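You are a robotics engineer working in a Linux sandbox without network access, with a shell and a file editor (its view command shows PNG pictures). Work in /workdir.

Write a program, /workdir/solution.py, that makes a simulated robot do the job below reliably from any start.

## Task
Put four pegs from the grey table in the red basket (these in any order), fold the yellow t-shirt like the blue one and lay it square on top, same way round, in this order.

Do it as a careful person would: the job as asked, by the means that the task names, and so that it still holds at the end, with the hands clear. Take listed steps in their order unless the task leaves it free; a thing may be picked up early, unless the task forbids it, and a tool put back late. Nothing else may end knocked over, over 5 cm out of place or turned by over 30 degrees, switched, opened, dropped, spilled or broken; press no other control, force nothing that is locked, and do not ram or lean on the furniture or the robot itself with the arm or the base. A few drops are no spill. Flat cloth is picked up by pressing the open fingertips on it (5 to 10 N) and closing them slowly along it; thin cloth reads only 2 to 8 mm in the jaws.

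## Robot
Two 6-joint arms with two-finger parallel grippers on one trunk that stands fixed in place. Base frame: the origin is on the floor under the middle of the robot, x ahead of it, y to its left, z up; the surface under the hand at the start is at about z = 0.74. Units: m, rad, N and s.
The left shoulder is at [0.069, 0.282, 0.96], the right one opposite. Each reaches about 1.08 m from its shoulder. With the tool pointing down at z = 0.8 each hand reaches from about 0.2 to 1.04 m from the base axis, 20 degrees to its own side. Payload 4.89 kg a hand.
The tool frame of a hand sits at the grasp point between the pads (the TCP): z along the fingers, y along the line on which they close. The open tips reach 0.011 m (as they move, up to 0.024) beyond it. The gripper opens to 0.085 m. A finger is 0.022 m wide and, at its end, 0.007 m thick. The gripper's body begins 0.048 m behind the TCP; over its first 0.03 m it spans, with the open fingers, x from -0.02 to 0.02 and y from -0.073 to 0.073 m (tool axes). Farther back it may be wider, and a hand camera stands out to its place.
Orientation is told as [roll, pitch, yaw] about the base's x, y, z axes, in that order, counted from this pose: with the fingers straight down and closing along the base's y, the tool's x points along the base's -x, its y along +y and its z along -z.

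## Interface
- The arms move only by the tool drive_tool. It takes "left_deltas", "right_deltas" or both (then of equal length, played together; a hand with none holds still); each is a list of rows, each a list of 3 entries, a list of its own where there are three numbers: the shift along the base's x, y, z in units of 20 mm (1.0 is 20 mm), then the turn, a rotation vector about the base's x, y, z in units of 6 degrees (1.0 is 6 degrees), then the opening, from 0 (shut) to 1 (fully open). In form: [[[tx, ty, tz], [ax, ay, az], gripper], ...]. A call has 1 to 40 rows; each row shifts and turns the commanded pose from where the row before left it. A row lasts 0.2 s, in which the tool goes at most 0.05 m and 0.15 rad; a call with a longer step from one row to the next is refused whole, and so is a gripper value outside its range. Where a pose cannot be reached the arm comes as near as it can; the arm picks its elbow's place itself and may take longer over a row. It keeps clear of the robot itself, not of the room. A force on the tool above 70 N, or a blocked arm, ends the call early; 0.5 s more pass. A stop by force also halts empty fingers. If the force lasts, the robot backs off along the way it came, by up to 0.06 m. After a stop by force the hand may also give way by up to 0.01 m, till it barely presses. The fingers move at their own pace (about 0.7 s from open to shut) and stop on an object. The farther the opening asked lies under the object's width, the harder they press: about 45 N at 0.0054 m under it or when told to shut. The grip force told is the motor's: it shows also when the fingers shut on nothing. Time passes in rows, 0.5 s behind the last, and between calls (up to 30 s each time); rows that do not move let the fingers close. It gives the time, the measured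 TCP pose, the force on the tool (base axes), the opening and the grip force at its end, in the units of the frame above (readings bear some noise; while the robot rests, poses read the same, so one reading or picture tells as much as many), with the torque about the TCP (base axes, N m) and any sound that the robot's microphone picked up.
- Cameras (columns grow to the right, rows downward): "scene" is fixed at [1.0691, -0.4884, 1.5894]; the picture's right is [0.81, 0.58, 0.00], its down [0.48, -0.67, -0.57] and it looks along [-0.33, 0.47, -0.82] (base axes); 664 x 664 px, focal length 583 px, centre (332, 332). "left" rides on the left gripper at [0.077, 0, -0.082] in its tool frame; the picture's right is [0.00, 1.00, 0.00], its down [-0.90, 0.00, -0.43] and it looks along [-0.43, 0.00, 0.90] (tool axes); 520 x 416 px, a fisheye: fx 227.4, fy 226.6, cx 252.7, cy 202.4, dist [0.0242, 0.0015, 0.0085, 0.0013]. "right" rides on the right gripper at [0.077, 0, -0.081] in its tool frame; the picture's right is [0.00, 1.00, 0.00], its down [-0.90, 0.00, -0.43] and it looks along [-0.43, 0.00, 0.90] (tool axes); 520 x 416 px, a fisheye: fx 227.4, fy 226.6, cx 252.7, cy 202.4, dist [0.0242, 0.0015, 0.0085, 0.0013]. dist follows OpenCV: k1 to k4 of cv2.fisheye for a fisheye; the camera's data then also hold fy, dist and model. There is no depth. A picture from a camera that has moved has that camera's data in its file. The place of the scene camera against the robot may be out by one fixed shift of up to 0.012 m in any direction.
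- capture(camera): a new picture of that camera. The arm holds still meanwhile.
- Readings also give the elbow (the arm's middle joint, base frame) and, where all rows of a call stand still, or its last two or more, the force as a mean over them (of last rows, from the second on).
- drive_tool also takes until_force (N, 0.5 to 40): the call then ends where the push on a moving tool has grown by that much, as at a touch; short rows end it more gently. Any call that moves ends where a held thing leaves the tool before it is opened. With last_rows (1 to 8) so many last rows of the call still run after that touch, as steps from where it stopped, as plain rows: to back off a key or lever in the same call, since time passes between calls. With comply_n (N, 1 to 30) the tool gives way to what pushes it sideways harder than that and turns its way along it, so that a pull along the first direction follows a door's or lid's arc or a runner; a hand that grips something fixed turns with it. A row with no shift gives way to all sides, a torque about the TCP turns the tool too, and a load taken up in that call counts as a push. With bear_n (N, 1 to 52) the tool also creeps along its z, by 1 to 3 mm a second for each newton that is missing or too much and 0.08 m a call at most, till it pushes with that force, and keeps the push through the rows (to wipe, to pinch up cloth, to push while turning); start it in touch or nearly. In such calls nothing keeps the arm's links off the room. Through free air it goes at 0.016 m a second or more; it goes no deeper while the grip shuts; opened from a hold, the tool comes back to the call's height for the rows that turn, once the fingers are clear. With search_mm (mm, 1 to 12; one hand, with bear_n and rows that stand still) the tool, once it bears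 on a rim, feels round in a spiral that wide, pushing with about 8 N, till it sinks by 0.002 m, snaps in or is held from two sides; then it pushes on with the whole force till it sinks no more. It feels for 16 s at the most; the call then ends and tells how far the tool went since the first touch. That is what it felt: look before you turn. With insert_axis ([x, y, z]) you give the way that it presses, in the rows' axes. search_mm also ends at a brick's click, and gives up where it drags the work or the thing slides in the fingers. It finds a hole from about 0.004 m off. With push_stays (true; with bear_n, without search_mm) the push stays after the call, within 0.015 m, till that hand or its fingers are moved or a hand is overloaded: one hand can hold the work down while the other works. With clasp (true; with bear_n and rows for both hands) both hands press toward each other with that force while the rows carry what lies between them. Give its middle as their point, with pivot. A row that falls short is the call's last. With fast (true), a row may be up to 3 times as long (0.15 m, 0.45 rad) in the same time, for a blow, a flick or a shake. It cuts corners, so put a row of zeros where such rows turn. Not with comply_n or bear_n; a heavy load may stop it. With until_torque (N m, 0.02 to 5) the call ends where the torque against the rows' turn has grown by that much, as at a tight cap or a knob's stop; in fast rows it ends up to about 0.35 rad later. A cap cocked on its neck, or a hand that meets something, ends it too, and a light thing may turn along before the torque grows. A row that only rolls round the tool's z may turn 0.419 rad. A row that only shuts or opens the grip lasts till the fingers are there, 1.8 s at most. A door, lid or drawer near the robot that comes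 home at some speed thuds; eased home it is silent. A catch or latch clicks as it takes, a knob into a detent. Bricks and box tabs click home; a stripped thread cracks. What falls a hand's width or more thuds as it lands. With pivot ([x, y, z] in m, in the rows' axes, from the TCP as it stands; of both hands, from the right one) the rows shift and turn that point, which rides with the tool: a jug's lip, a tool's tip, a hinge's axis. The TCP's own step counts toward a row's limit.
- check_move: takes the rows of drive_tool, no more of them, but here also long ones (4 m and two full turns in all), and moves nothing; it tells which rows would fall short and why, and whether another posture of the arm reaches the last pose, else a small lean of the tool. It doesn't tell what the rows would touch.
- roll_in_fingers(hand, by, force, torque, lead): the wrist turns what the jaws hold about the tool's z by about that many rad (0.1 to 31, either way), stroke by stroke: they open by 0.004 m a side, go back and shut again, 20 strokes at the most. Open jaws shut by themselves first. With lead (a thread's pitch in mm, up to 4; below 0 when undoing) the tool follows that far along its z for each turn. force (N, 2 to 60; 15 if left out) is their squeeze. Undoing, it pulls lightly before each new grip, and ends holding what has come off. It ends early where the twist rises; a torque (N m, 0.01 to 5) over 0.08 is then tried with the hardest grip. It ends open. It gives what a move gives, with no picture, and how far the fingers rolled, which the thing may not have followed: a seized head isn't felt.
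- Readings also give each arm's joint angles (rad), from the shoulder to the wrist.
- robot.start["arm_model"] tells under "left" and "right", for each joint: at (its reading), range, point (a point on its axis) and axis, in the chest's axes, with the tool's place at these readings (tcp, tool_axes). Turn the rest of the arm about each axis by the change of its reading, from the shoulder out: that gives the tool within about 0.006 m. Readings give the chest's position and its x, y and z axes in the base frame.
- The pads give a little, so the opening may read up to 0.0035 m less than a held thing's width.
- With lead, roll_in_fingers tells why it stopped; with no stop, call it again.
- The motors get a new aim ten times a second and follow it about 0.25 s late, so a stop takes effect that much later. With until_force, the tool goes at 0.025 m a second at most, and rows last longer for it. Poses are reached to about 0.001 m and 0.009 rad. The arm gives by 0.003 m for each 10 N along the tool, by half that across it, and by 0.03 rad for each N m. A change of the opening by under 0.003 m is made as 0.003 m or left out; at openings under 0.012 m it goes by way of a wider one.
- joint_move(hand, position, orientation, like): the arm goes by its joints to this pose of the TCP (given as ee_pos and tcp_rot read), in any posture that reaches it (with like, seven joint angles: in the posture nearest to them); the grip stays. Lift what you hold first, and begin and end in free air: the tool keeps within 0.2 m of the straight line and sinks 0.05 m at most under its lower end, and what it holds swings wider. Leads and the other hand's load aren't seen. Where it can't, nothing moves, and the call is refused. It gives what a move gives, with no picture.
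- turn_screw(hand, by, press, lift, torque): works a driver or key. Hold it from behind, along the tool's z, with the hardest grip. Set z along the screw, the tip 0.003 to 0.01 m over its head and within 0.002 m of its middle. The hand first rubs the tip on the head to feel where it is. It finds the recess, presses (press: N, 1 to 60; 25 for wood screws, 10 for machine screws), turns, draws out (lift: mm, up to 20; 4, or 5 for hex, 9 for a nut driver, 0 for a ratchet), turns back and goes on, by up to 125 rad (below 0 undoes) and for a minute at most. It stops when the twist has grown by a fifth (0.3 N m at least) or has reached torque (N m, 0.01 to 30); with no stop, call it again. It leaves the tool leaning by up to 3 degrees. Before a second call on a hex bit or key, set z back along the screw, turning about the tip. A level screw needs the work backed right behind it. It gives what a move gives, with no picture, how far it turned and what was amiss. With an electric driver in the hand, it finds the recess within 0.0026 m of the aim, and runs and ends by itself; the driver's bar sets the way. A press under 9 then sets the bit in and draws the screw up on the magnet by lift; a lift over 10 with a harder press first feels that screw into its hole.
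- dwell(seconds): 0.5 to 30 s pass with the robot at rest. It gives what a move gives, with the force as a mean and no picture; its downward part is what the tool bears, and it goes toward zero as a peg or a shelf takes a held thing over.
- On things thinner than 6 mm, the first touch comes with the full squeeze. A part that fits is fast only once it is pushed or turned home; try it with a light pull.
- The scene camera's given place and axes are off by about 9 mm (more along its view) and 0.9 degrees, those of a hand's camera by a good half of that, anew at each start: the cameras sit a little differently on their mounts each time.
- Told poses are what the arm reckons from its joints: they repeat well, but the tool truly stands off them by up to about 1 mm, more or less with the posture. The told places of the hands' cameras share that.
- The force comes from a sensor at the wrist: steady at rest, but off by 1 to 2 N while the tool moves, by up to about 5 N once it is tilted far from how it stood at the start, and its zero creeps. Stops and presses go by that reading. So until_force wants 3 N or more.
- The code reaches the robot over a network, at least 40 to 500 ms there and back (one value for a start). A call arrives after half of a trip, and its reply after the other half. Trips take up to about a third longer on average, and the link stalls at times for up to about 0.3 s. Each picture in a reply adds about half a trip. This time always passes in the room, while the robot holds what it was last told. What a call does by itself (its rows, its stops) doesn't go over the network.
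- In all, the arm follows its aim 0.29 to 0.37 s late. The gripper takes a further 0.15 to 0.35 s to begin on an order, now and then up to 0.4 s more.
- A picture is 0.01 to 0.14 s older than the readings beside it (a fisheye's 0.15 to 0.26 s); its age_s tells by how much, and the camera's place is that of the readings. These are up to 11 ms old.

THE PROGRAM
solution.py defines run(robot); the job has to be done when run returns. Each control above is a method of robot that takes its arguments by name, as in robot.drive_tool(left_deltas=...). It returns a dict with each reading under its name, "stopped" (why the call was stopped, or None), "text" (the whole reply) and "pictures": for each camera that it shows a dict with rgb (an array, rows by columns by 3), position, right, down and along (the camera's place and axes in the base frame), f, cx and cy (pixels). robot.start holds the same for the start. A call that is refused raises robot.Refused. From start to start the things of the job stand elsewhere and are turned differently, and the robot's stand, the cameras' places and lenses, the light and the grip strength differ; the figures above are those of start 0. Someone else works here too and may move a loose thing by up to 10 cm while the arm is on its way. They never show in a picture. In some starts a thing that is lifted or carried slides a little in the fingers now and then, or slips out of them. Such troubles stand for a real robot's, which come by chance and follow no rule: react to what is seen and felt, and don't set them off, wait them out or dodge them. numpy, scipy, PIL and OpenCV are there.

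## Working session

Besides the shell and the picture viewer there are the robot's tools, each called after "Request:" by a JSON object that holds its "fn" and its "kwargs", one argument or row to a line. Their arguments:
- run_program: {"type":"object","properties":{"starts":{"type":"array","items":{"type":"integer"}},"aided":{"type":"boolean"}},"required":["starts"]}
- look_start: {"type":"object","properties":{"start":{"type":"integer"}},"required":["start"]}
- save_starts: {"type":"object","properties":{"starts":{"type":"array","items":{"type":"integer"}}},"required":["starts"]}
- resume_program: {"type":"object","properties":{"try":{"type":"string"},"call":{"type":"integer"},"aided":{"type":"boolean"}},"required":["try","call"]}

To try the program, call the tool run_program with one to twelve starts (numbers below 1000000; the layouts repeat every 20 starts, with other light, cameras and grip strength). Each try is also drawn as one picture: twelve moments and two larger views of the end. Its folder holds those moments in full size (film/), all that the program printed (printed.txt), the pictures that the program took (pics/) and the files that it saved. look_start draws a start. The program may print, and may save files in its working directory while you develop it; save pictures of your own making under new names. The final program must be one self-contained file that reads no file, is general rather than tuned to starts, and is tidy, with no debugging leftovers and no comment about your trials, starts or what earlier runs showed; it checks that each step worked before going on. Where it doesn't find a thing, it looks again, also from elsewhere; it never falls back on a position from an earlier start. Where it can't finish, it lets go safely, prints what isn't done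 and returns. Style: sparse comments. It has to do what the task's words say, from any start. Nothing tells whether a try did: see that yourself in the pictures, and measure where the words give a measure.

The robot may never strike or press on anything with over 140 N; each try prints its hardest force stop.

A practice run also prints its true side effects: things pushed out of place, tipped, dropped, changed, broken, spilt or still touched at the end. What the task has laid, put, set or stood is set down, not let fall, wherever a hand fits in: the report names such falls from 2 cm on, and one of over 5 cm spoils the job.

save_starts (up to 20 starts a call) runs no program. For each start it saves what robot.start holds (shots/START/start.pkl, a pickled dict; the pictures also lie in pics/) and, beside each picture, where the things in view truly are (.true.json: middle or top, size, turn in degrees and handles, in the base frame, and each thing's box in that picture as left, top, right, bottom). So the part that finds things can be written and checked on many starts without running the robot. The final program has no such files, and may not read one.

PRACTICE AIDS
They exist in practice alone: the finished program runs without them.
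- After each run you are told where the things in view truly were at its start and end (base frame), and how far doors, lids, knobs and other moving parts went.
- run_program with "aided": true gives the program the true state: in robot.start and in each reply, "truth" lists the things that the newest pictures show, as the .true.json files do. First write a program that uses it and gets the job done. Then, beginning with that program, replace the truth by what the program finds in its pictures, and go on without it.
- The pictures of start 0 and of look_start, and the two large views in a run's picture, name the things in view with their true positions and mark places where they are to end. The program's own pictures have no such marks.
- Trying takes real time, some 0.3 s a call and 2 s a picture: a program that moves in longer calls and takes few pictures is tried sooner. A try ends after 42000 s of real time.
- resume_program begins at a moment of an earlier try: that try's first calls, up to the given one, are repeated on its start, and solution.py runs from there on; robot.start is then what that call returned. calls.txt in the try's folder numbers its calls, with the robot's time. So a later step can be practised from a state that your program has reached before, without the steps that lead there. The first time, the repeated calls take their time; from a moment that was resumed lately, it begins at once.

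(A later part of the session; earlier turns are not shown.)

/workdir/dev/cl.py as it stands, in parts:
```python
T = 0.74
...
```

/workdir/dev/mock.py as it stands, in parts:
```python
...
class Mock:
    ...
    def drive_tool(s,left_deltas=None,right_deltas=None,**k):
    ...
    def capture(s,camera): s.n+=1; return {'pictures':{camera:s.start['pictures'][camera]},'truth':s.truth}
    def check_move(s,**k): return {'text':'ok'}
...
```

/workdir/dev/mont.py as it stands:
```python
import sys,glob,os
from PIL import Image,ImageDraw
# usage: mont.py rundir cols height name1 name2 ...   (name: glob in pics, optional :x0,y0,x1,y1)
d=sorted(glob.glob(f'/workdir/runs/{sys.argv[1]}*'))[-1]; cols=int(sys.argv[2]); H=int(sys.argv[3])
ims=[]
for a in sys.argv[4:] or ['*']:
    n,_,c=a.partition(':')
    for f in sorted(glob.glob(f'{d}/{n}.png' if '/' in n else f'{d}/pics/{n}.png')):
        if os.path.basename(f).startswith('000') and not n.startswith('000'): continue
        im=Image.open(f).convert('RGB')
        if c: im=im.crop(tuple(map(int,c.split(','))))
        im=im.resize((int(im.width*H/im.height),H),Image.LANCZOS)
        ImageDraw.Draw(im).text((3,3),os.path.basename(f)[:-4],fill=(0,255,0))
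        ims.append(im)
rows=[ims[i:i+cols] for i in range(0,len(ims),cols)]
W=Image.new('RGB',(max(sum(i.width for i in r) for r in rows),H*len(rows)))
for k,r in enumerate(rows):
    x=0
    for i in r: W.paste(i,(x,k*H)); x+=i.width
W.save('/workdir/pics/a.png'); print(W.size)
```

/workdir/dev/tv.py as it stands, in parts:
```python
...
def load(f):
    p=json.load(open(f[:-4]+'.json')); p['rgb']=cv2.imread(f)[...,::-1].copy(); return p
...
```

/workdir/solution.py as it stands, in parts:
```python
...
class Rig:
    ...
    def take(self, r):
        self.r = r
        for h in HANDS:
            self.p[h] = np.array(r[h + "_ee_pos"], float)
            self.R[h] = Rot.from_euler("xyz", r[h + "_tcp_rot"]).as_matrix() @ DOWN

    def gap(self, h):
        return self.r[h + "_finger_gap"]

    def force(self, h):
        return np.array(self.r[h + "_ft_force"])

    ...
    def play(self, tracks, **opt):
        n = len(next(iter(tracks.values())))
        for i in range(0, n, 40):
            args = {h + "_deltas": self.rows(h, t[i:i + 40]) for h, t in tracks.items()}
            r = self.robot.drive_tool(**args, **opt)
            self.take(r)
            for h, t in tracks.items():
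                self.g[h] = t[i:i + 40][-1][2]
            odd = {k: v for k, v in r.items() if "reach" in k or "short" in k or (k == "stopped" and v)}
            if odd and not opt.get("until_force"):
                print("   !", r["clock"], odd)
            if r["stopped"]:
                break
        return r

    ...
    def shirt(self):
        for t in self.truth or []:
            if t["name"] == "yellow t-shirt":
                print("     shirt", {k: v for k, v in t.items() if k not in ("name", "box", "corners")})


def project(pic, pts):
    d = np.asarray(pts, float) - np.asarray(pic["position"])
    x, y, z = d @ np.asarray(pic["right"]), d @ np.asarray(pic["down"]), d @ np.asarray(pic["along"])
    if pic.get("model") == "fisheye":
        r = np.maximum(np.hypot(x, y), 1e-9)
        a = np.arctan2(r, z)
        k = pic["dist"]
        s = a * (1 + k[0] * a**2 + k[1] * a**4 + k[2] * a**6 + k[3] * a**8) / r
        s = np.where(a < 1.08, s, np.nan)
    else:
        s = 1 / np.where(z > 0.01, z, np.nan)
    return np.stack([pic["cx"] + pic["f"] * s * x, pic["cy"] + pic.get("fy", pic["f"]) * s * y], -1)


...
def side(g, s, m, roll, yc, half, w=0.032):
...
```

View /workdir/pics/a.png

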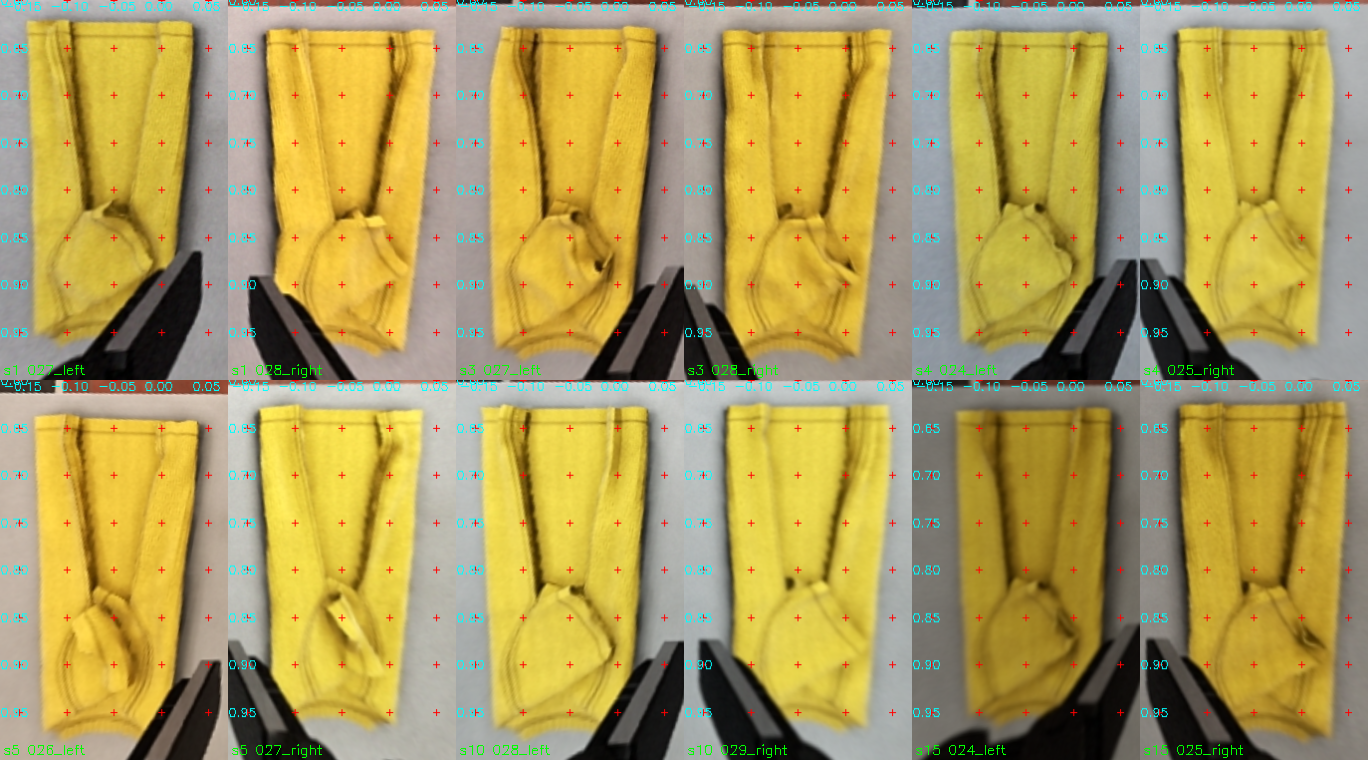

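```bash
cd /workdir; python3 dev/mont.py 005_start15 4 330 '057_left:100,60,420,330' '060_left:100,60,420,330' '061_scene:180,200,480,500' '064_left:100,60,420,330' '067_left:100,60,420,330' '070_left:100,60,420,330' '074_left:100,60,420,330' '080_left:100,60,420,330'
```

```text
(1564, 660)
```

View /workdir/pics/a.png

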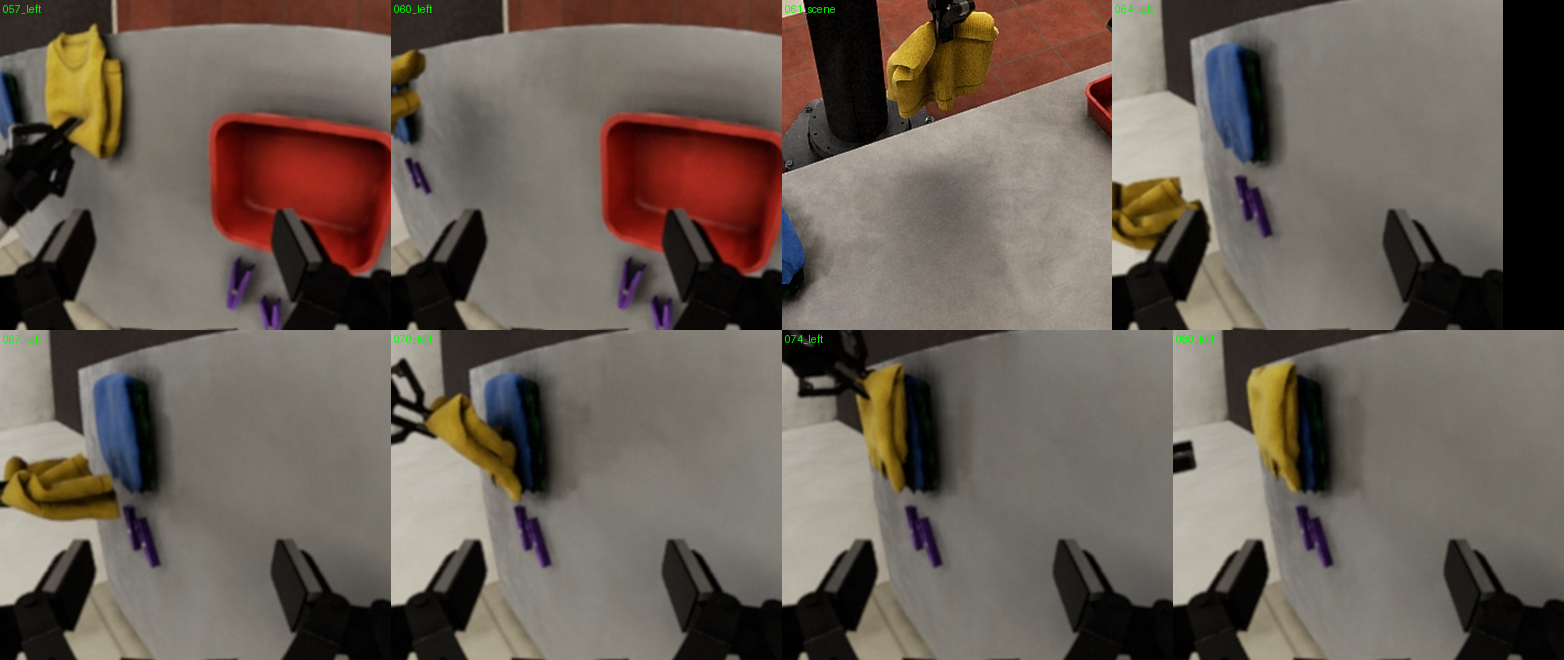

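```bash
cd /workdir; cat > dev/col.py <<'E'
import pickle,numpy as np,cv2
rows=[]
def tints(rgb):
    r,g,b=np.moveaxis(rgb.astype(np.float32),2,0); top=rgb.max(2)+15.0
    return {"yellow":(np.minimum(r,g)-b)/top,"red":(r-np.maximum(g,b))/top,"blue":np.minimum(b-g,2*(g-r))/top,"purple":(np.minimum(r,b)-g)/top}
L={"yellow":0.3,"red":0.52,"blue":0.2,"purple":0.14}
C={"yellow":(255,255,0),"red":(255,0,0),"blue":(0,120,255),"purple":(255,0,255)}
t=[]
for s in (2,5,9,13,15,17,18,19):
    st=pickle.load(open(f'shots/{s}/start.pkl','rb'))
    row=[]
    for c in ('scene','left'):
        im=st['pictures'][c]['rgb']; T=tints(im); o=(cv2.cvtColor(cv2.cvtColor(im,cv2.COLOR_RGB2GRAY),cv2.COLOR_GRAY2RGB)//2)
        for k in T: o[T[k]>L[k]]=C[k]
        row.append(cv2.resize(o,(int(o.shape[1]*260/o.shape[0]),260),interpolation=cv2.INTER_AREA))
    t.append(np.hstack(row))
t.append(t[0]*0)
cv2.imwrite('pics/a.png',np.vstack([np.hstack(t[i:i+3]) for i in range(0,9,3)])[...,::-1])
E
python3 dev/col.py
```

```text
(no output)
```

View /workdir/pics/a.png

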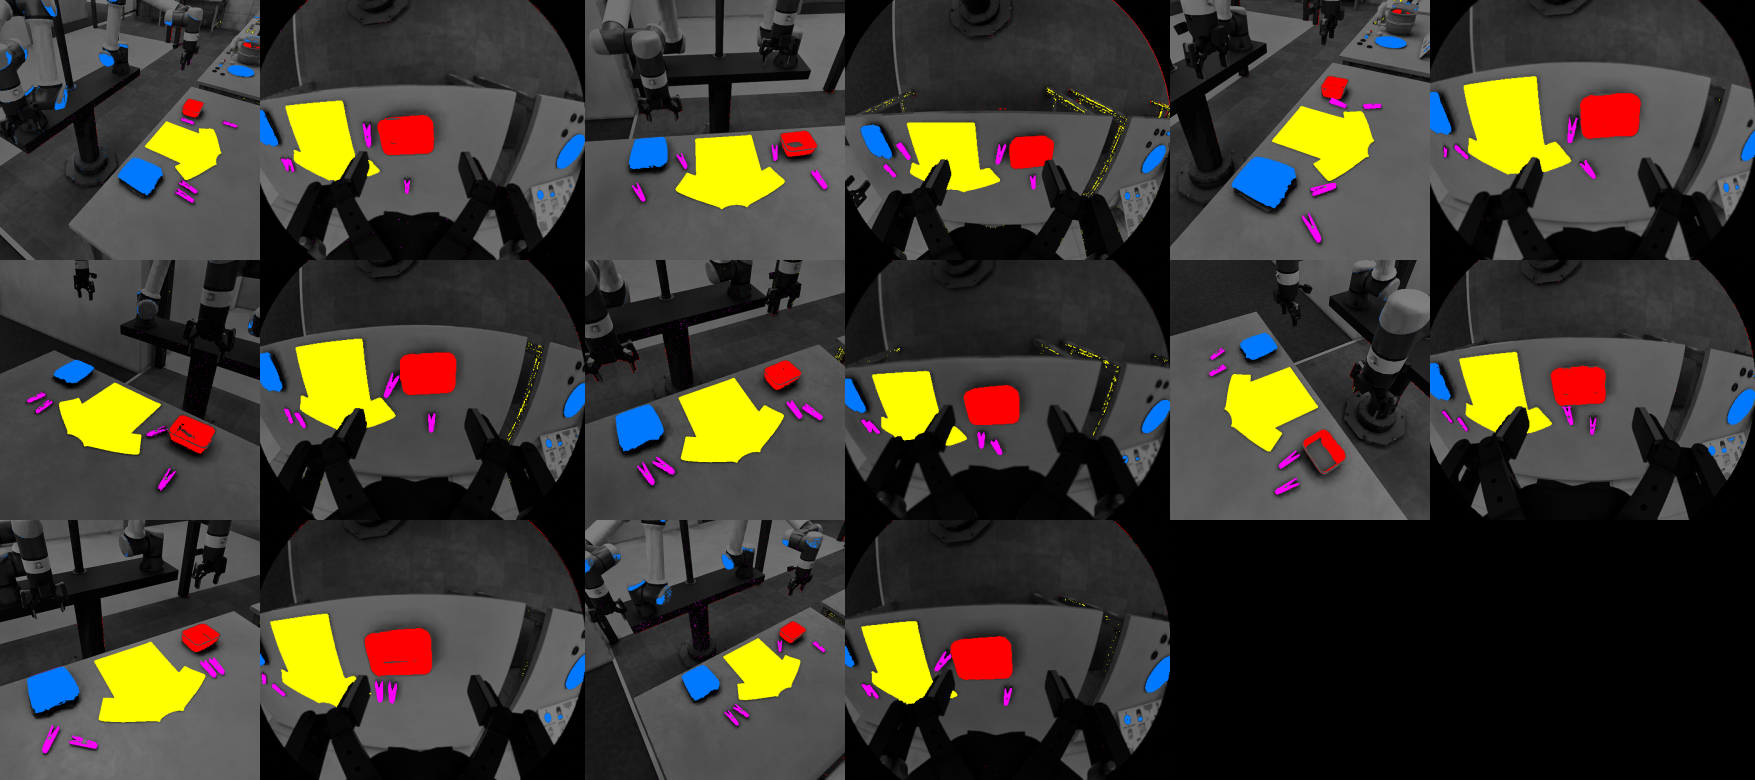

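```bash
cd /workdir; cat > dev/main.py <<'E'
"""Puts the pegs in the basket, folds the yellow t-shirt and lays it on the blue one."""
from collections import namedtuple
from itertools import combinations

import cv2
import numpy as np
from scipy import ndimage
from scipy.optimize import least_squares, minimize_scalar
from scipy.spatial import cKDTree
from scipy.spatial.transform import Rotation

HANDS = ("left", "right")
SIDE = {"left": 1, "right": -1}
TABLE = 0.74
CLEAR = TABLE + 0.12  # finger ends at this height pass over everything on the table
WORKSPACE = (0.5, 1.15, -0.6, 0.6)
OPEN = 0.085
MM = 0.001
UP = np.array([0.0, 0.0, 1.0])
DOWN = np.diag([-1.0, 1.0, -1.0])
TINT_LIMIT = {"yellow": 0.3, "red": 0.49, "blue": 0.22, "purple": 0.15}


class Unfinished(Exception):
    """A step cannot be completed."""


class Interrupted(Unfinished):
    """A move ended early."""


# ---------------------------------------------------------------- geometry

def flat(degrees):
    return np.array([np.cos(np.radians(degrees)), np.sin(np.radians(degrees))])


def bearing(direction):
    return np.degrees(np.arctan2(direction[1], direction[0]))


def wrap(degrees, period=360):
    return (degrees + period / 2) % period - period / 2


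def pose(xy, z, yaw=0.0, lean=(0.0, 0.0), gap=OPEN):
    """Place of the finger ends, yaw, lean (degrees toward x and y) and opening."""
    return np.array([*xy, z, yaw, *lean, gap], float)


def shifted(p, xy=(0.0, 0.0), z=0.0, gap=None):
    return pose(p[:2] + xy, p[2] + z, p[3], p[4:6], p[6] if gap is None else gap)


def swing(lean):
    return Rotation.from_rotvec(np.radians([lean[1], -lean[0], 0.0])).as_matrix()


def tool_axes(p):
    return swing(p[4:6]) @ Rotation.from_euler("z", p[3], degrees=True).as_matrix() @ DOWN


def yaw_and_lean(axes):
    fingers = axes[:, 2]
    lean = np.degrees(np.arccos(np.clip(-fingers[2], -1, 1))) * flat(bearing(fingers))
    return bearing((swing(lean).T @ axes @ DOWN)[:, 0]), lean


def overhang(gap):
    """How far the finger ends reach beyond the TCP."""
    return np.interp(gap, [0.02, 0.04, 0.06, OPEN], [0.024, 0.0225, 0.019, 0.011])


def tcp(p):
    return p[:3] - overhang(p[6]) * tool_axes(p)[:, 2]


class Frame:
    """Level axes: u along the heading, v to its left. Size is the extent along both."""

    def __init__(self, origin, heading, size=(0.0, 0.0), top=TABLE):
        self.origin, self.heading = np.array(origin, float), wrap(heading)
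        self.size, self.top = np.array(size, float), top
        self.axes = np.array([flat(heading), flat(heading + 90)])

    def local(self, points):
        return (points - self.origin) @ self.axes.T

    def world(self, u, v):
        return self.origin + np.array([u, v]) @ self.axes

    def outside(self, points):
        """Distance of points beyond the rectangle, negative within it."""
        return np.max(np.abs(self.local(points)) - self.size / 2, axis=-1)


def rectangle(points, near=0.0):
    """Smallest rectangle round the points, headed within 45 degrees of `near`."""
    angle = cv2.minAreaRect((points / MM).astype(np.float32))[2]
    frame = Frame((0, 0), near + wrap(angle - near, 90))
    low, high = np.percentile(frame.local(points), [0.2, 99.8], axis=0)
    return Frame(frame.world(*(low + high) / 2), frame.heading, high - low + MM)


# ---------------------------------------------------------------- pictures

def window(centre, half):
    return centre[0] - half, centre[0] + half, centre[1] - half, centre[1] + half


def cells(box, z):
    x, y = np.meshgrid(np.arange(box[0], box[1], MM), np.arange(box[2], box[3], MM), indexing="ij")
    return np.stack([x, y, np.full_like(x, z)], -1)


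class Picture:
    def __init__(self, shot, mount):
        self.shot = shot
        self.position, self.axes = self.seat(mount)
        red, green, blue = np.moveaxis(shot["rgb"].astype(np.float32), 2, 0)
        level = np.maximum.reduce([red, green, blue]) + 15
        self.layers = {"yellow": (np.minimum(red, green) - blue) / level,
                       "red": (red - np.maximum(green, blue)) / level,
                       "blue": np.minimum(blue - green, 2 * (green - red)) / level,
                       "purple": (np.minimum(red, blue) - green) / level,
                       "shade": np.log(level)}

    def seat(self, mount):
        """The camera's place and axes, corrected by a shift and a turn on its mount."""
        told = np.array([self.shot["right"], self.shot["down"], self.shot["along"]]).T
        return self.shot["position"] + told @ mount[:3], told @ Rotation.from_rotvec(mount[3:]).as_matrix()

    def plan(self, layer, box, z):
        """A layer of the picture laid out on a level plane, NaN where it isn't seen."""
        shot = self.shot
        x, y, depth = np.moveaxis((cells(box, z) - self.position) @ self.axes, -1, 0)
        if shot.get("model") == "fisheye":
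            radius = np.hypot(x, y) + 1e-9
            angle = np.arctan2(radius, depth)
            scale = angle * np.polyval([*shot["dist"][::-1], 1], angle ** 2) / radius
            hidden = (angle > 1.02) | (y * scale > 0.11)  # rim of the lens, own fingers
        else:
            scale, hidden = 1 / np.maximum(depth, MM), depth < MM
        column = shot["cx"] - 0.5 + shot["f"] * scale * x
        row = shot["cy"] - 0.5 + shot.get("fy", shot["f"]) * scale * y
        values = cv2.remap(self.layers[layer], column.astype(np.float32), row.astype(np.float32),
                           cv2.INTER_LINEAR, borderValue=np.nan)
        return np.where(hidden, np.nan, values)


def label(tint, colour):
    mask = ndimage.binary_opening(np.nan_to_num(tint) > TINT_LIMIT[colour], np.ones((3, 3)))
    labels, _ = ndimage.label(ndimage.binary_fill_holes(mask))
    areas = np.bincount(labels.ravel())
    areas[0] = 0
    return labels, areas


def patches(pictures, colour, box, z, least):
    """Patches that have the colour in all pictures that see them, largest first, as points."""
    tint = np.fmin.reduce([picture.plan(colour, box, z) for picture in pictures])
    labels, areas = label(tint, colour)
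    return [np.argwhere(labels == k) * MM + (box[0], box[2])
            for k in np.argsort(-areas) if areas[k] * MM ** 2 >= least]


def fit_mounts(shots, box, z):
    """Mount errors of both hand cameras that make all views of a flat yellow outline agree."""
    views = []
    for hand, shot in shots:
        picture = Picture(shot, np.zeros(6))
        tint = picture.plan("yellow", box, z)
        labels, areas = label(tint, "yellow")
        mask = labels == np.argmax(areas)
        depth = ndimage.gaussian_filter(ndimage.distance_transform_edt(mask)
                                        - ndimage.distance_transform_edt(~mask), 1.5)
        room = ndimage.distance_transform_edt(np.pad(np.isfinite(tint), 1))[1:-1, 1:-1]
        edge = np.argwhere(mask & (np.abs(depth) < 1) & (room > 10))[::7]
        views.append((6 * HANDS.index(hand), picture, edge, depth, room))

    def recast(points, old, new):
        rays = (np.c_[points, np.full(len(points), z)] - old[0]) @ old[1] @ new[1].T
        return new[0][:2] + rays[:, :2] * (z - new[0][2]) / rays[:, 2:]

    def seen_by(a, b, edge, mounts):
        (i, first, *_), (j, second, *_) = a, b
        points = recast(edge * MM + (box[0], box[2]), (first.position, first.axes), first.seat(mounts[i:i + 6]))
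        points = recast(points, second.seat(mounts[j:j + 6]), (second.position, second.axes))
        return ((points - (box[0], box[2])) / MM).T

    pairs = [(a, b, a[2][b[4][tuple(a[2].T)] > 25]) for a, b in combinations(views, 2)]

    def misfit(mounts):
        return np.concatenate([ndimage.map_coordinates(b[3], seen_by(a, b, edge, mounts), order=1, mode="nearest")
                               - a[3][tuple(edge.T)] for a, b, edge in pairs] + [mounts / 0.005])

    fit = least_squares(misfit, np.zeros(12), loss="soft_l1", x_scale=0.005, max_nfev=40)
    return dict(zip(HANDS, fit.x.reshape(2, 6))), np.percentile(np.abs(fit.fun), 85) * MM


# ---------------------------------------------------------------- the robot

class Rig:
    def __init__(self, robot):
        self.robot = robot
        self.reading = robot.start
        self.aim = {hand: self.measured(hand) for hand in HANDS}
        self.mounts = {camera: np.zeros(6) for camera in (*HANDS, "scene")}

    def gap(self, hand):
        return self.reading[hand + "_finger_gap"]

    def push(self, hand):
        return self.reading[hand + "_ft_force"][2]

    def placement(self, hand):
        axes = Rotation.from_euler("xyz", self.reading[hand + "_tcp_rot"]).as_matrix() @ DOWN
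        return np.array(self.reading[hand + "_ee_pos"], float), axes

    def measured(self, hand, gap=None):
        place, axes = self.placement(hand)
        gap = min(self.gap(hand), OPEN) if gap is None else gap
        ends = place + overhang(gap) * axes[:, 2]
        return pose(ends[:2], ends[2], *yaw_and_lean(axes), gap)

    def rows(self, hand, poses):
        (place, axes), rows = self.placement(hand), []
        for p in poses:
            turn = Rotation.from_matrix(tool_axes(p) @ axes.T).as_rotvec(degrees=True)
            rows.append([((tcp(p) - place) / 0.02).tolist(), (turn / 6).tolist(), float(np.clip(p[6] / OPEN, 0, 1))])
            place, axes = tcp(p), tool_axes(p)
        return rows

    def play(self, tracks, **options):
        """Runs one pose a row. Returns False where a guarded move ended at a touch."""
        for start in range(0, len(next(iter(tracks.values()))), 40):
            part = {hand: track[start:start + 40] for hand, track in tracks.items()}
            self.reading = self.robot.drive_tool(**{hand + "_deltas": self.rows(hand, track)
                                                    for hand, track in part.items()}, **options)
            stopped = self.reading["stopped"]
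            note(self, "odd", {k: v for k, v in self.reading.items() if "reach" in k or (k == "stopped" and v)}, only=True)  #dev
            for hand, track in part.items():
                there = self.measured(hand, track[-1][6])
                there[3] = track[-1][3] + wrap(there[3] - track[-1][3])
                astray = np.linalg.norm(there[:3] - track[-1][:3]) > 0.012
                self.aim[hand] = there if stopped or astray else track[-1]
            if stopped and "until_force" in options:
                return False
            if stopped:
                raise Interrupted(stopped)
        return True

    def move(self, ways, step=0.04, **options):
        """Takes each hand along straight lines through its pose or list of poses."""
        ways = {hand: [self.aim[hand], *np.atleast_2d(way)] for hand, way in ways.items()}
        tracks = {hand: [] for hand in ways}
        for k in range(1, len(next(iter(ways.values())))):
            legs = [way[k] - way[k - 1] for way in ways.values()]
            count = max(max(np.linalg.norm(leg[:3]) / step, np.hypot(abs(leg[3]), np.linalg.norm(leg[4:6])) / 7)
                        for leg in legs)
            for hand, way in ways.items():
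                tracks[hand] += list(np.linspace(way[k - 1], way[k], int(count) + 2)[1:])
        return self.play(tracks, **options)

    def travel(self, goals):
        """Goes up, across and down."""
        def high(p):
            return shifted(p, z=max(CLEAR - p[2], 0))
        self.move({hand: [high(self.aim[hand]), high(goal), goal] for hand, goal in goals.items()})

    def rest(self, *hands):
        away = {hand: pose((0.58, SIDE[hand] * 0.48), TABLE + 0.26) for hand in hands or HANDS}
        away = {hand: p for hand, p in away.items() if not np.allclose(p, self.aim[hand])}
        if away:
            self.travel(away)

    def reaches(self, hand, p):
        outward = flat(bearing(p[:2] - (0.06, SIDE[hand] * 0.42)))
        reply = self.robot.check_move(**{hand + "_deltas": self.rows(hand, [shifted(p, 0.012 * outward)])})
        note(self, "check", (hand, np.round(p, 3), reply["text"][:300]))  #dev
        return not any("fall short" in key for key in reply)

    def shot(self, camera):
        return self.robot.capture(camera=camera)["pictures"][camera]

    def picture(self, camera):
        return Picture(self.shot(camera), self.mounts[camera])


def viewpoint(xy, yaw=0.0, height=0.24, gap=OPEN):
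    """The pose that has the hand's camera above a place."""
    return pose(xy + 0.07 * flat(yaw), TABLE + height, yaw, gap=gap)


def lookouts(rig):
    """Pictures of the table from one place after another."""
    rig.rest()
    yield rig.picture("scene")
    for x, lean in ((0.76, 0), (0.9, 25)):
        rig.travel({hand: pose((x, SIDE[hand] * 0.28), TABLE + 0.24, lean=(lean, 0)) for hand in HANDS})
        for hand in HANDS:
            yield rig.picture(hand)


def spot(rig, colour, name, height):
    """Rough place of a large thing."""
    for picture in lookouts(rig):
        for points in patches([picture], colour, WORKSPACE, TABLE + height, 0.006):
            if np.ptp(points, axis=0).max() < 0.65:
                return points.mean(0)
    raise Unfinished(f"the {name} was not found")


def calibrate(rig):
    for _ in range(3):
        centre, shots = spot(rig, "yellow", "yellow t-shirt", 0), []
        for ahead, aside, yaw, height in ((0.0, 0.16, -80, 0.2), (-0.03, 0.14, 0, 0.27), (0.0, 0.15, 90, 0.22)):
            rig.travel({hand: pose(centre + (ahead, s * aside), TABLE + height, s * yaw) for hand, s in SIDE.items()})
            shots += [(hand, rig.shot(hand)) for hand in HANDS]
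        mounts, misfit = fit_mounts(shots, window(centre, 0.3), TABLE + 0.003)
        note(rig, "calibrated", (misfit, {h: np.round(m, 4) for h, m in mounts.items()}))  #dev
        if misfit < 0.002:
            rig.mounts.update(mounts)
            return


def measure_box(rig, colour, name):
    """Outline and height of a box-like thing, from two views."""
    for _ in range(3):
        centre = spot(rig, colour, name, 0.04)
        hand, pictures = "left" if centre[1] > 0 else "right", []
        for aside in (0.05, -0.05):
            rig.travel({hand: viewpoint(centre + (0, aside))})
            pictures.append(rig.picture(hand))
        box = window(centre, 0.16)

        def discord(z):
            first, second = (picture.plan(colour, box, z) > TINT_LIMIT[colour] for picture in pictures)
            return np.sum(first ^ second) / max(np.sum(first | second), 1)

        top = min(TABLE + np.arange(0.01, 0.1, 0.002), key=discord)
        found = patches(pictures, colour, box, top, 0.005)
        if found and discord(top) < 0.15:
            frame = rectangle(found[0])
            frame.top = top
            note(rig, name, (frame.origin, frame.heading, frame.size, top, discord(top)))  #dev
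            return frame, pictures
    raise Unfinished(f"the {name} could not be measured")


# ---------------------------------------------------------------- pegs

PEG_GAP = 0.036
PEG_PLACES = (0.016, -0.016, 0.012, -0.012)  # across the basket, two layers of two


def long_axis(points):
    return wrap(bearing(np.linalg.eigh(np.cov(points.T))[1][:, 1]), 180)


def split_pegs(points):
    """Frames of the pegs in a patch; a broad patch is two pegs side by side."""
    frame = Frame(points.mean(0), long_axis(points))
    low, high = np.percentile(frame.local(points), [1, 99], axis=0)
    if len(points) * MM ** 2 < 0.003 or (high - low)[1] < 0.04:
        return [Frame(frame.world(*(low + high) / 2), frame.heading, high - low)]
    best = None
    for angle in range(0, 180, 30):
        group = (points - frame.origin) @ flat(angle) > 0
        for _ in range(8):
            lines = [Frame(part.mean(0), long_axis(part)) for part in (points[group], points[~group])]
            aside = np.array([np.abs(line.local(points)[:, 1]) for line in lines])
            nearer = aside[0] < aside[1]
            if not 0.2 < nearer.mean() < 0.8:
                break
            group = nearer
        if best is None or aside.min(0).mean() < best[0]:
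            best = aside.min(0).mean(), lines
    return best[1]


def loose_pegs(picture, box, basket):
    pegs = [peg for points in patches([picture], "purple", box, TABLE + 0.011, 0.0005) for peg in split_pegs(points)]
    red = [points for points in patches([picture], "red", window(basket.origin, 0.25), TABLE + 0.011, 0.002)]
    if not red:
        return [peg for peg in pegs if basket.outside(peg.origin) > 0]
    hull = cv2.convexHull((red[0] / MM).astype(np.float32))
    return [peg for peg in pegs if cv2.pointPolygonTest(hull, tuple(peg.origin / MM), True) < 6]


def next_peg(rig, basket):
    for picture in lookouts(rig):
        pegs = loose_pegs(picture, WORKSPACE, basket)
        if pegs:
            return max(pegs, key=lambda peg: peg.origin[1])
    return None


def find_basket(rig):
    basket, _ = measure_box(rig, "red", "basket")
    if basket.size[1] > basket.size[0]:
        basket = Frame(basket.origin, basket.heading + 90, basket.size[::-1], basket.top)
    return basket


def basket_pose(hand, basket, count, tilt):
    """Over a place in the basket, leaning so that the knuckles clear the rim."""
    outward = bearing(basket.origin - (0.06, SIDE[hand] * 0.42))
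    yaw = outward + wrap(basket.heading - outward, 180)
    aside = PEG_PLACES[count]
    return pose(basket.world(0, aside), basket.top + 0.025, yaw,
                tilt * flat(yaw) + 550 * aside * basket.axes[1], gap=0)


def grasp_pose(rig, hand, peg, basket, tilts):
    """The most upright pose over the peg that the arm reaches, and its tilt along the peg."""
    outward = bearing(peg.origin - (0.06, SIDE[hand] * 0.42))
    yaw = outward + wrap(peg.heading - outward, 180)
    across = flat(yaw + 90)
    crowded = sum(s for s in (1, -1) if basket.outside(peg.origin + s * 0.04 * across) < 0)
    for roll in (12 * crowded, *(np.sign(across @ flat(outward)) * np.array([12, 24]))):
        for tilt in tilts:
            p = pose(peg.origin, TABLE, yaw, tilt * flat(yaw) + roll * across, PEG_GAP)
            if rig.reaches(hand, p):
                return p, tilt
    raise Unfinished("a peg is out of reach")


def backed_off(p, distance, gap):
    ends = p[:3] - distance * tool_axes(p)[:, 2]
    return pose(ends[:2], ends[2], p[3], p[4:6], gap)


def lower_to_touch(rig, hand, z):
    p = rig.aim[hand]
    touched = not rig.move({hand: shifted(p, z=z - p[2])}, step=0.003, until_force=4)
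    note(rig, "touch", touched)  #dev
    return touched


def pick_peg(rig, hand, peg, basket, tilts):
    """Returns the tilt at which the peg is held, or None."""
    grasp, tilt = grasp_pose(rig, hand, peg, basket, tilts)
    for _ in range(4):
        rig.travel({hand: backed_off(grasp, 0.135, 0.06)})
        pegs = loose_pegs(rig.picture(hand), window(peg.origin, 0.17), basket)
        if not pegs:
            return None
        expected, peg = peg, min(pegs, key=lambda other: np.linalg.norm(other.origin - peg.origin))
        note(rig, "peg", (peg.origin, peg.heading, peg.size))  #dev
        turn = wrap(peg.heading - expected.heading, 180)
        if np.linalg.norm(peg.origin - expected.origin) < 0.012 and abs(turn) < 10:
            grasp = pose(peg.origin, TABLE, grasp[3] + turn, grasp[4:6], PEG_GAP)
            break
        grasp, tilt = grasp_pose(rig, hand, peg, basket, tilts)
    else:
        return None
    rig.move({hand: [shifted(grasp, z=0.065), shifted(grasp, z=0.055)]})
    if not lower_to_touch(rig, hand, TABLE - 0.012):
        return None
    ready = shifted(rig.aim[hand], z=0.004)
    rig.play({hand: [ready, shifted(ready, gap=0), shifted(ready, gap=0)]})
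    rig.move({hand: shifted(rig.aim[hand], z=basket.top + 0.025 - ready[2])}, step=0.02)
    note(rig, "picked", tilt)  #dev
    return tilt if 0.01 < rig.gap(hand) < 0.032 else None


def let_go(rig, hand):
    p = shifted(rig.aim[hand], z=MM, gap=min(rig.gap(hand) + 0.009, OPEN))
    rig.play({hand: [p, p, p]})
    rig.move({hand: [shifted(p, z=0.02), shifted(p, z=max(CLEAR - p[2], 0.03))]}, step=0.02)


def basket_in_place(picture, basket):
    box = window(basket.origin, 0.12)
    beyond = basket.outside(cells(box, 0)[..., :2])
    tint = picture.plan("red", box, basket.top)
    red, table = tint > TINT_LIMIT["red"], (np.abs(tint) < 0.2) & (picture.plan("shade", box, basket.top) > 4.6)
    table &= picture.plan("purple", box, basket.top) < 0.05
    note(None, "in place", (np.sum(red & (beyond < 0)), np.sum(table & (beyond < -0.012))))  #dev
    return np.sum(red & (beyond < 0)) > 1500 and np.sum(table & (beyond < -0.012)) < 300


def set_aside(rig, hand, place):
    """Sets the held peg down on the table."""
    p = rig.aim[hand]
    rig.move({hand: shifted(p, place - p[:2])}, step=0.03)
    lower_to_touch(rig, hand, TABLE - 0.012)
    let_go(rig, hand)


def bare_place(rig, near):
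    """The free piece of table that is nearest to a place."""
    picture, box = rig.picture("scene"), window(near, 0.2)
    taken = np.any([~(picture.plan(colour, box, TABLE) < limit / 2) for colour, limit in TINT_LIMIT.items()], axis=0)
    room = ndimage.distance_transform_edt(~ndimage.binary_opening(taken, np.ones((5, 5)))) * MM
    places = cells(box, 0)[..., :2].reshape(-1, 2)
    return places[np.argmax(np.minimum(room.ravel(), 0.05) - 0.1 * np.linalg.norm(places - near, axis=1))]


def set_in_basket(rig, hand, basket, count, tilt):
    """Returns False, the peg still in hand, where the basket isn't as expected."""
    over = basket_pose(hand, basket, count, tilt)
    rig.move({hand: over}, step=0.035)
    if not basket_in_place(rig.picture(hand), basket):
        return False
    for along in (0, -0.012, 0.012):
        rig.move({hand: shifted(over, along * basket.axes[0])})
        touched = lower_to_touch(rig, hand, TABLE - 0.01)
        if rig.gap(hand) < 0.01:
            raise Interrupted("the peg slipped")
        if touched and rig.aim[hand][2] < basket.top - 0.008:
            let_go(rig, hand)
            return True
        rig.move({hand: shifted(rig.aim[hand], z=over[2] - rig.aim[hand][2])})
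    return False


def refind_basket(rig, hand, basket):
    """Looks for the basket from high up, with a peg in hand."""
    rig.travel({hand: pose(rig.aim[hand][:2] - 0.06 * flat(rig.aim[hand][3]), TABLE + 0.25,
                           rig.aim[hand][3], 22 * flat(rig.aim[hand][3]), gap=0)})
    for camera in (hand, "scene"):
        found = patches([rig.picture(camera)], "red", window(basket.origin, 0.22), basket.top, 0.008)
        if found:
            frame = rectangle(found[0], basket.heading)
            return Frame(frame.origin, frame.heading, basket.size, basket.top)
    raise Unfinished("the basket was lost from sight")


def clear_pegs(rig):
    basket, count = find_basket(rig), 0
    for _ in range(14):
        peg = next_peg(rig, basket) if count < 4 else None
        if peg is None:
            return count
        hand = "left" if peg.origin[1] > -0.05 else "right"
        rig.rest(*(other for other in HANDS if other != hand))
        tilts = [tilt for tilt in (0, 12, 22, 30) if rig.reaches(hand, basket_pose(hand, basket, count, tilt))]
        try:
            tilt = pick_peg(rig, hand, peg, basket, tilts or (12, 22, 30))
            if tilt is None:
                let_go(rig, hand)
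                continue
            for _ in range(3 if tilts else 0):
                if set_in_basket(rig, hand, basket, count, tilt):
                    count += 1
                    break
                basket = refind_basket(rig, hand, basket)
                if not rig.reaches(hand, basket_pose(hand, basket, count, tilt)):
                    break
            if rig.aim[hand][6] == 0:
                set_aside(rig, hand, bare_place(rig, np.array([0.72, -SIDE[hand] * 0.12])))
        except Interrupted:
            if rig.aim[hand][6] == 0 and rig.gap(hand) > 0.01:
                lower_to_touch(rig, hand, TABLE - 0.012)
            let_go(rig, hand)
            basket = find_basket(rig)
    raise Unfinished("not all pegs are in the basket")

E
cat > dev/cloth.py <<'E'

# ---------------------------------------------------------------- cloth

def look_at_shirt(rig, centre, height):
    """The shirt's outline as points, seen by both hands from above."""
    for _ in range(3):
        rig.travel({hand: viewpoint(centre + (0, 0.075 * s), 90 * s) for hand, s in SIDE.items()})
        found = patches([rig.picture(hand) for hand in HANDS], "yellow", window(centre, 0.33), TABLE + height, 0.01)
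        if found and np.linalg.norm(found[0].mean(0) - centre) < 0.05:
            return found[0]
        centre = found[0].mean(0) if found else spot(rig, "yellow", "yellow t-shirt", height)
    raise Unfinished("the yellow t-shirt could not be measured")


def run(robot):
    rig = Rig(robot)
    calibrate(rig)
    print("pegs", clear_pegs(rig))
    measure_box(rig, "blue", "pile")
    look_at_shirt(rig, np.array([0.81, -0.05]), 0.003)
E
cat > dev/dev.py <<'E'


LOG = []


def note(rig, tag, what="", only=False):
    import time
    if only and not what:
        return
    if not LOG:
        LOG.extend([open("log.txt", "w"), time.time()])
    state = "" if rig is None else f"{rig.reading['clock']:6.1f} " + " ".join(
        f"{h[0]}{np.round(rig.measured(h)[:3], 4)} g{rig.gap(h):.4f} F{rig.push(h):.1f}" for h in HANDS)
    with np.printoptions(precision=4, suppress=True, linewidth=300):
        print(f"[{time.time() - LOG[1]:4.0f}] {tag}: {what} | {state}", file=LOG[0], flush=True)
E
cat > dev/build.py <<'E'
import sys,re
src=open('/workdir/dev/main.py').read()+open('/workdir/dev/cloth.py').read()
if 'final' in sys.argv: src=''.join(l for l in src.splitlines(True) if not l.rstrip().endswith('#dev'))
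else: src+=open('/workdir/dev/dev.py').read()
open('/workdir/solution.py','w').write(src); compile(src,'solution.py','exec'); print(len(src.splitlines()),'lines')
E
python3 dev/build.py
```

```text
595 lines
```

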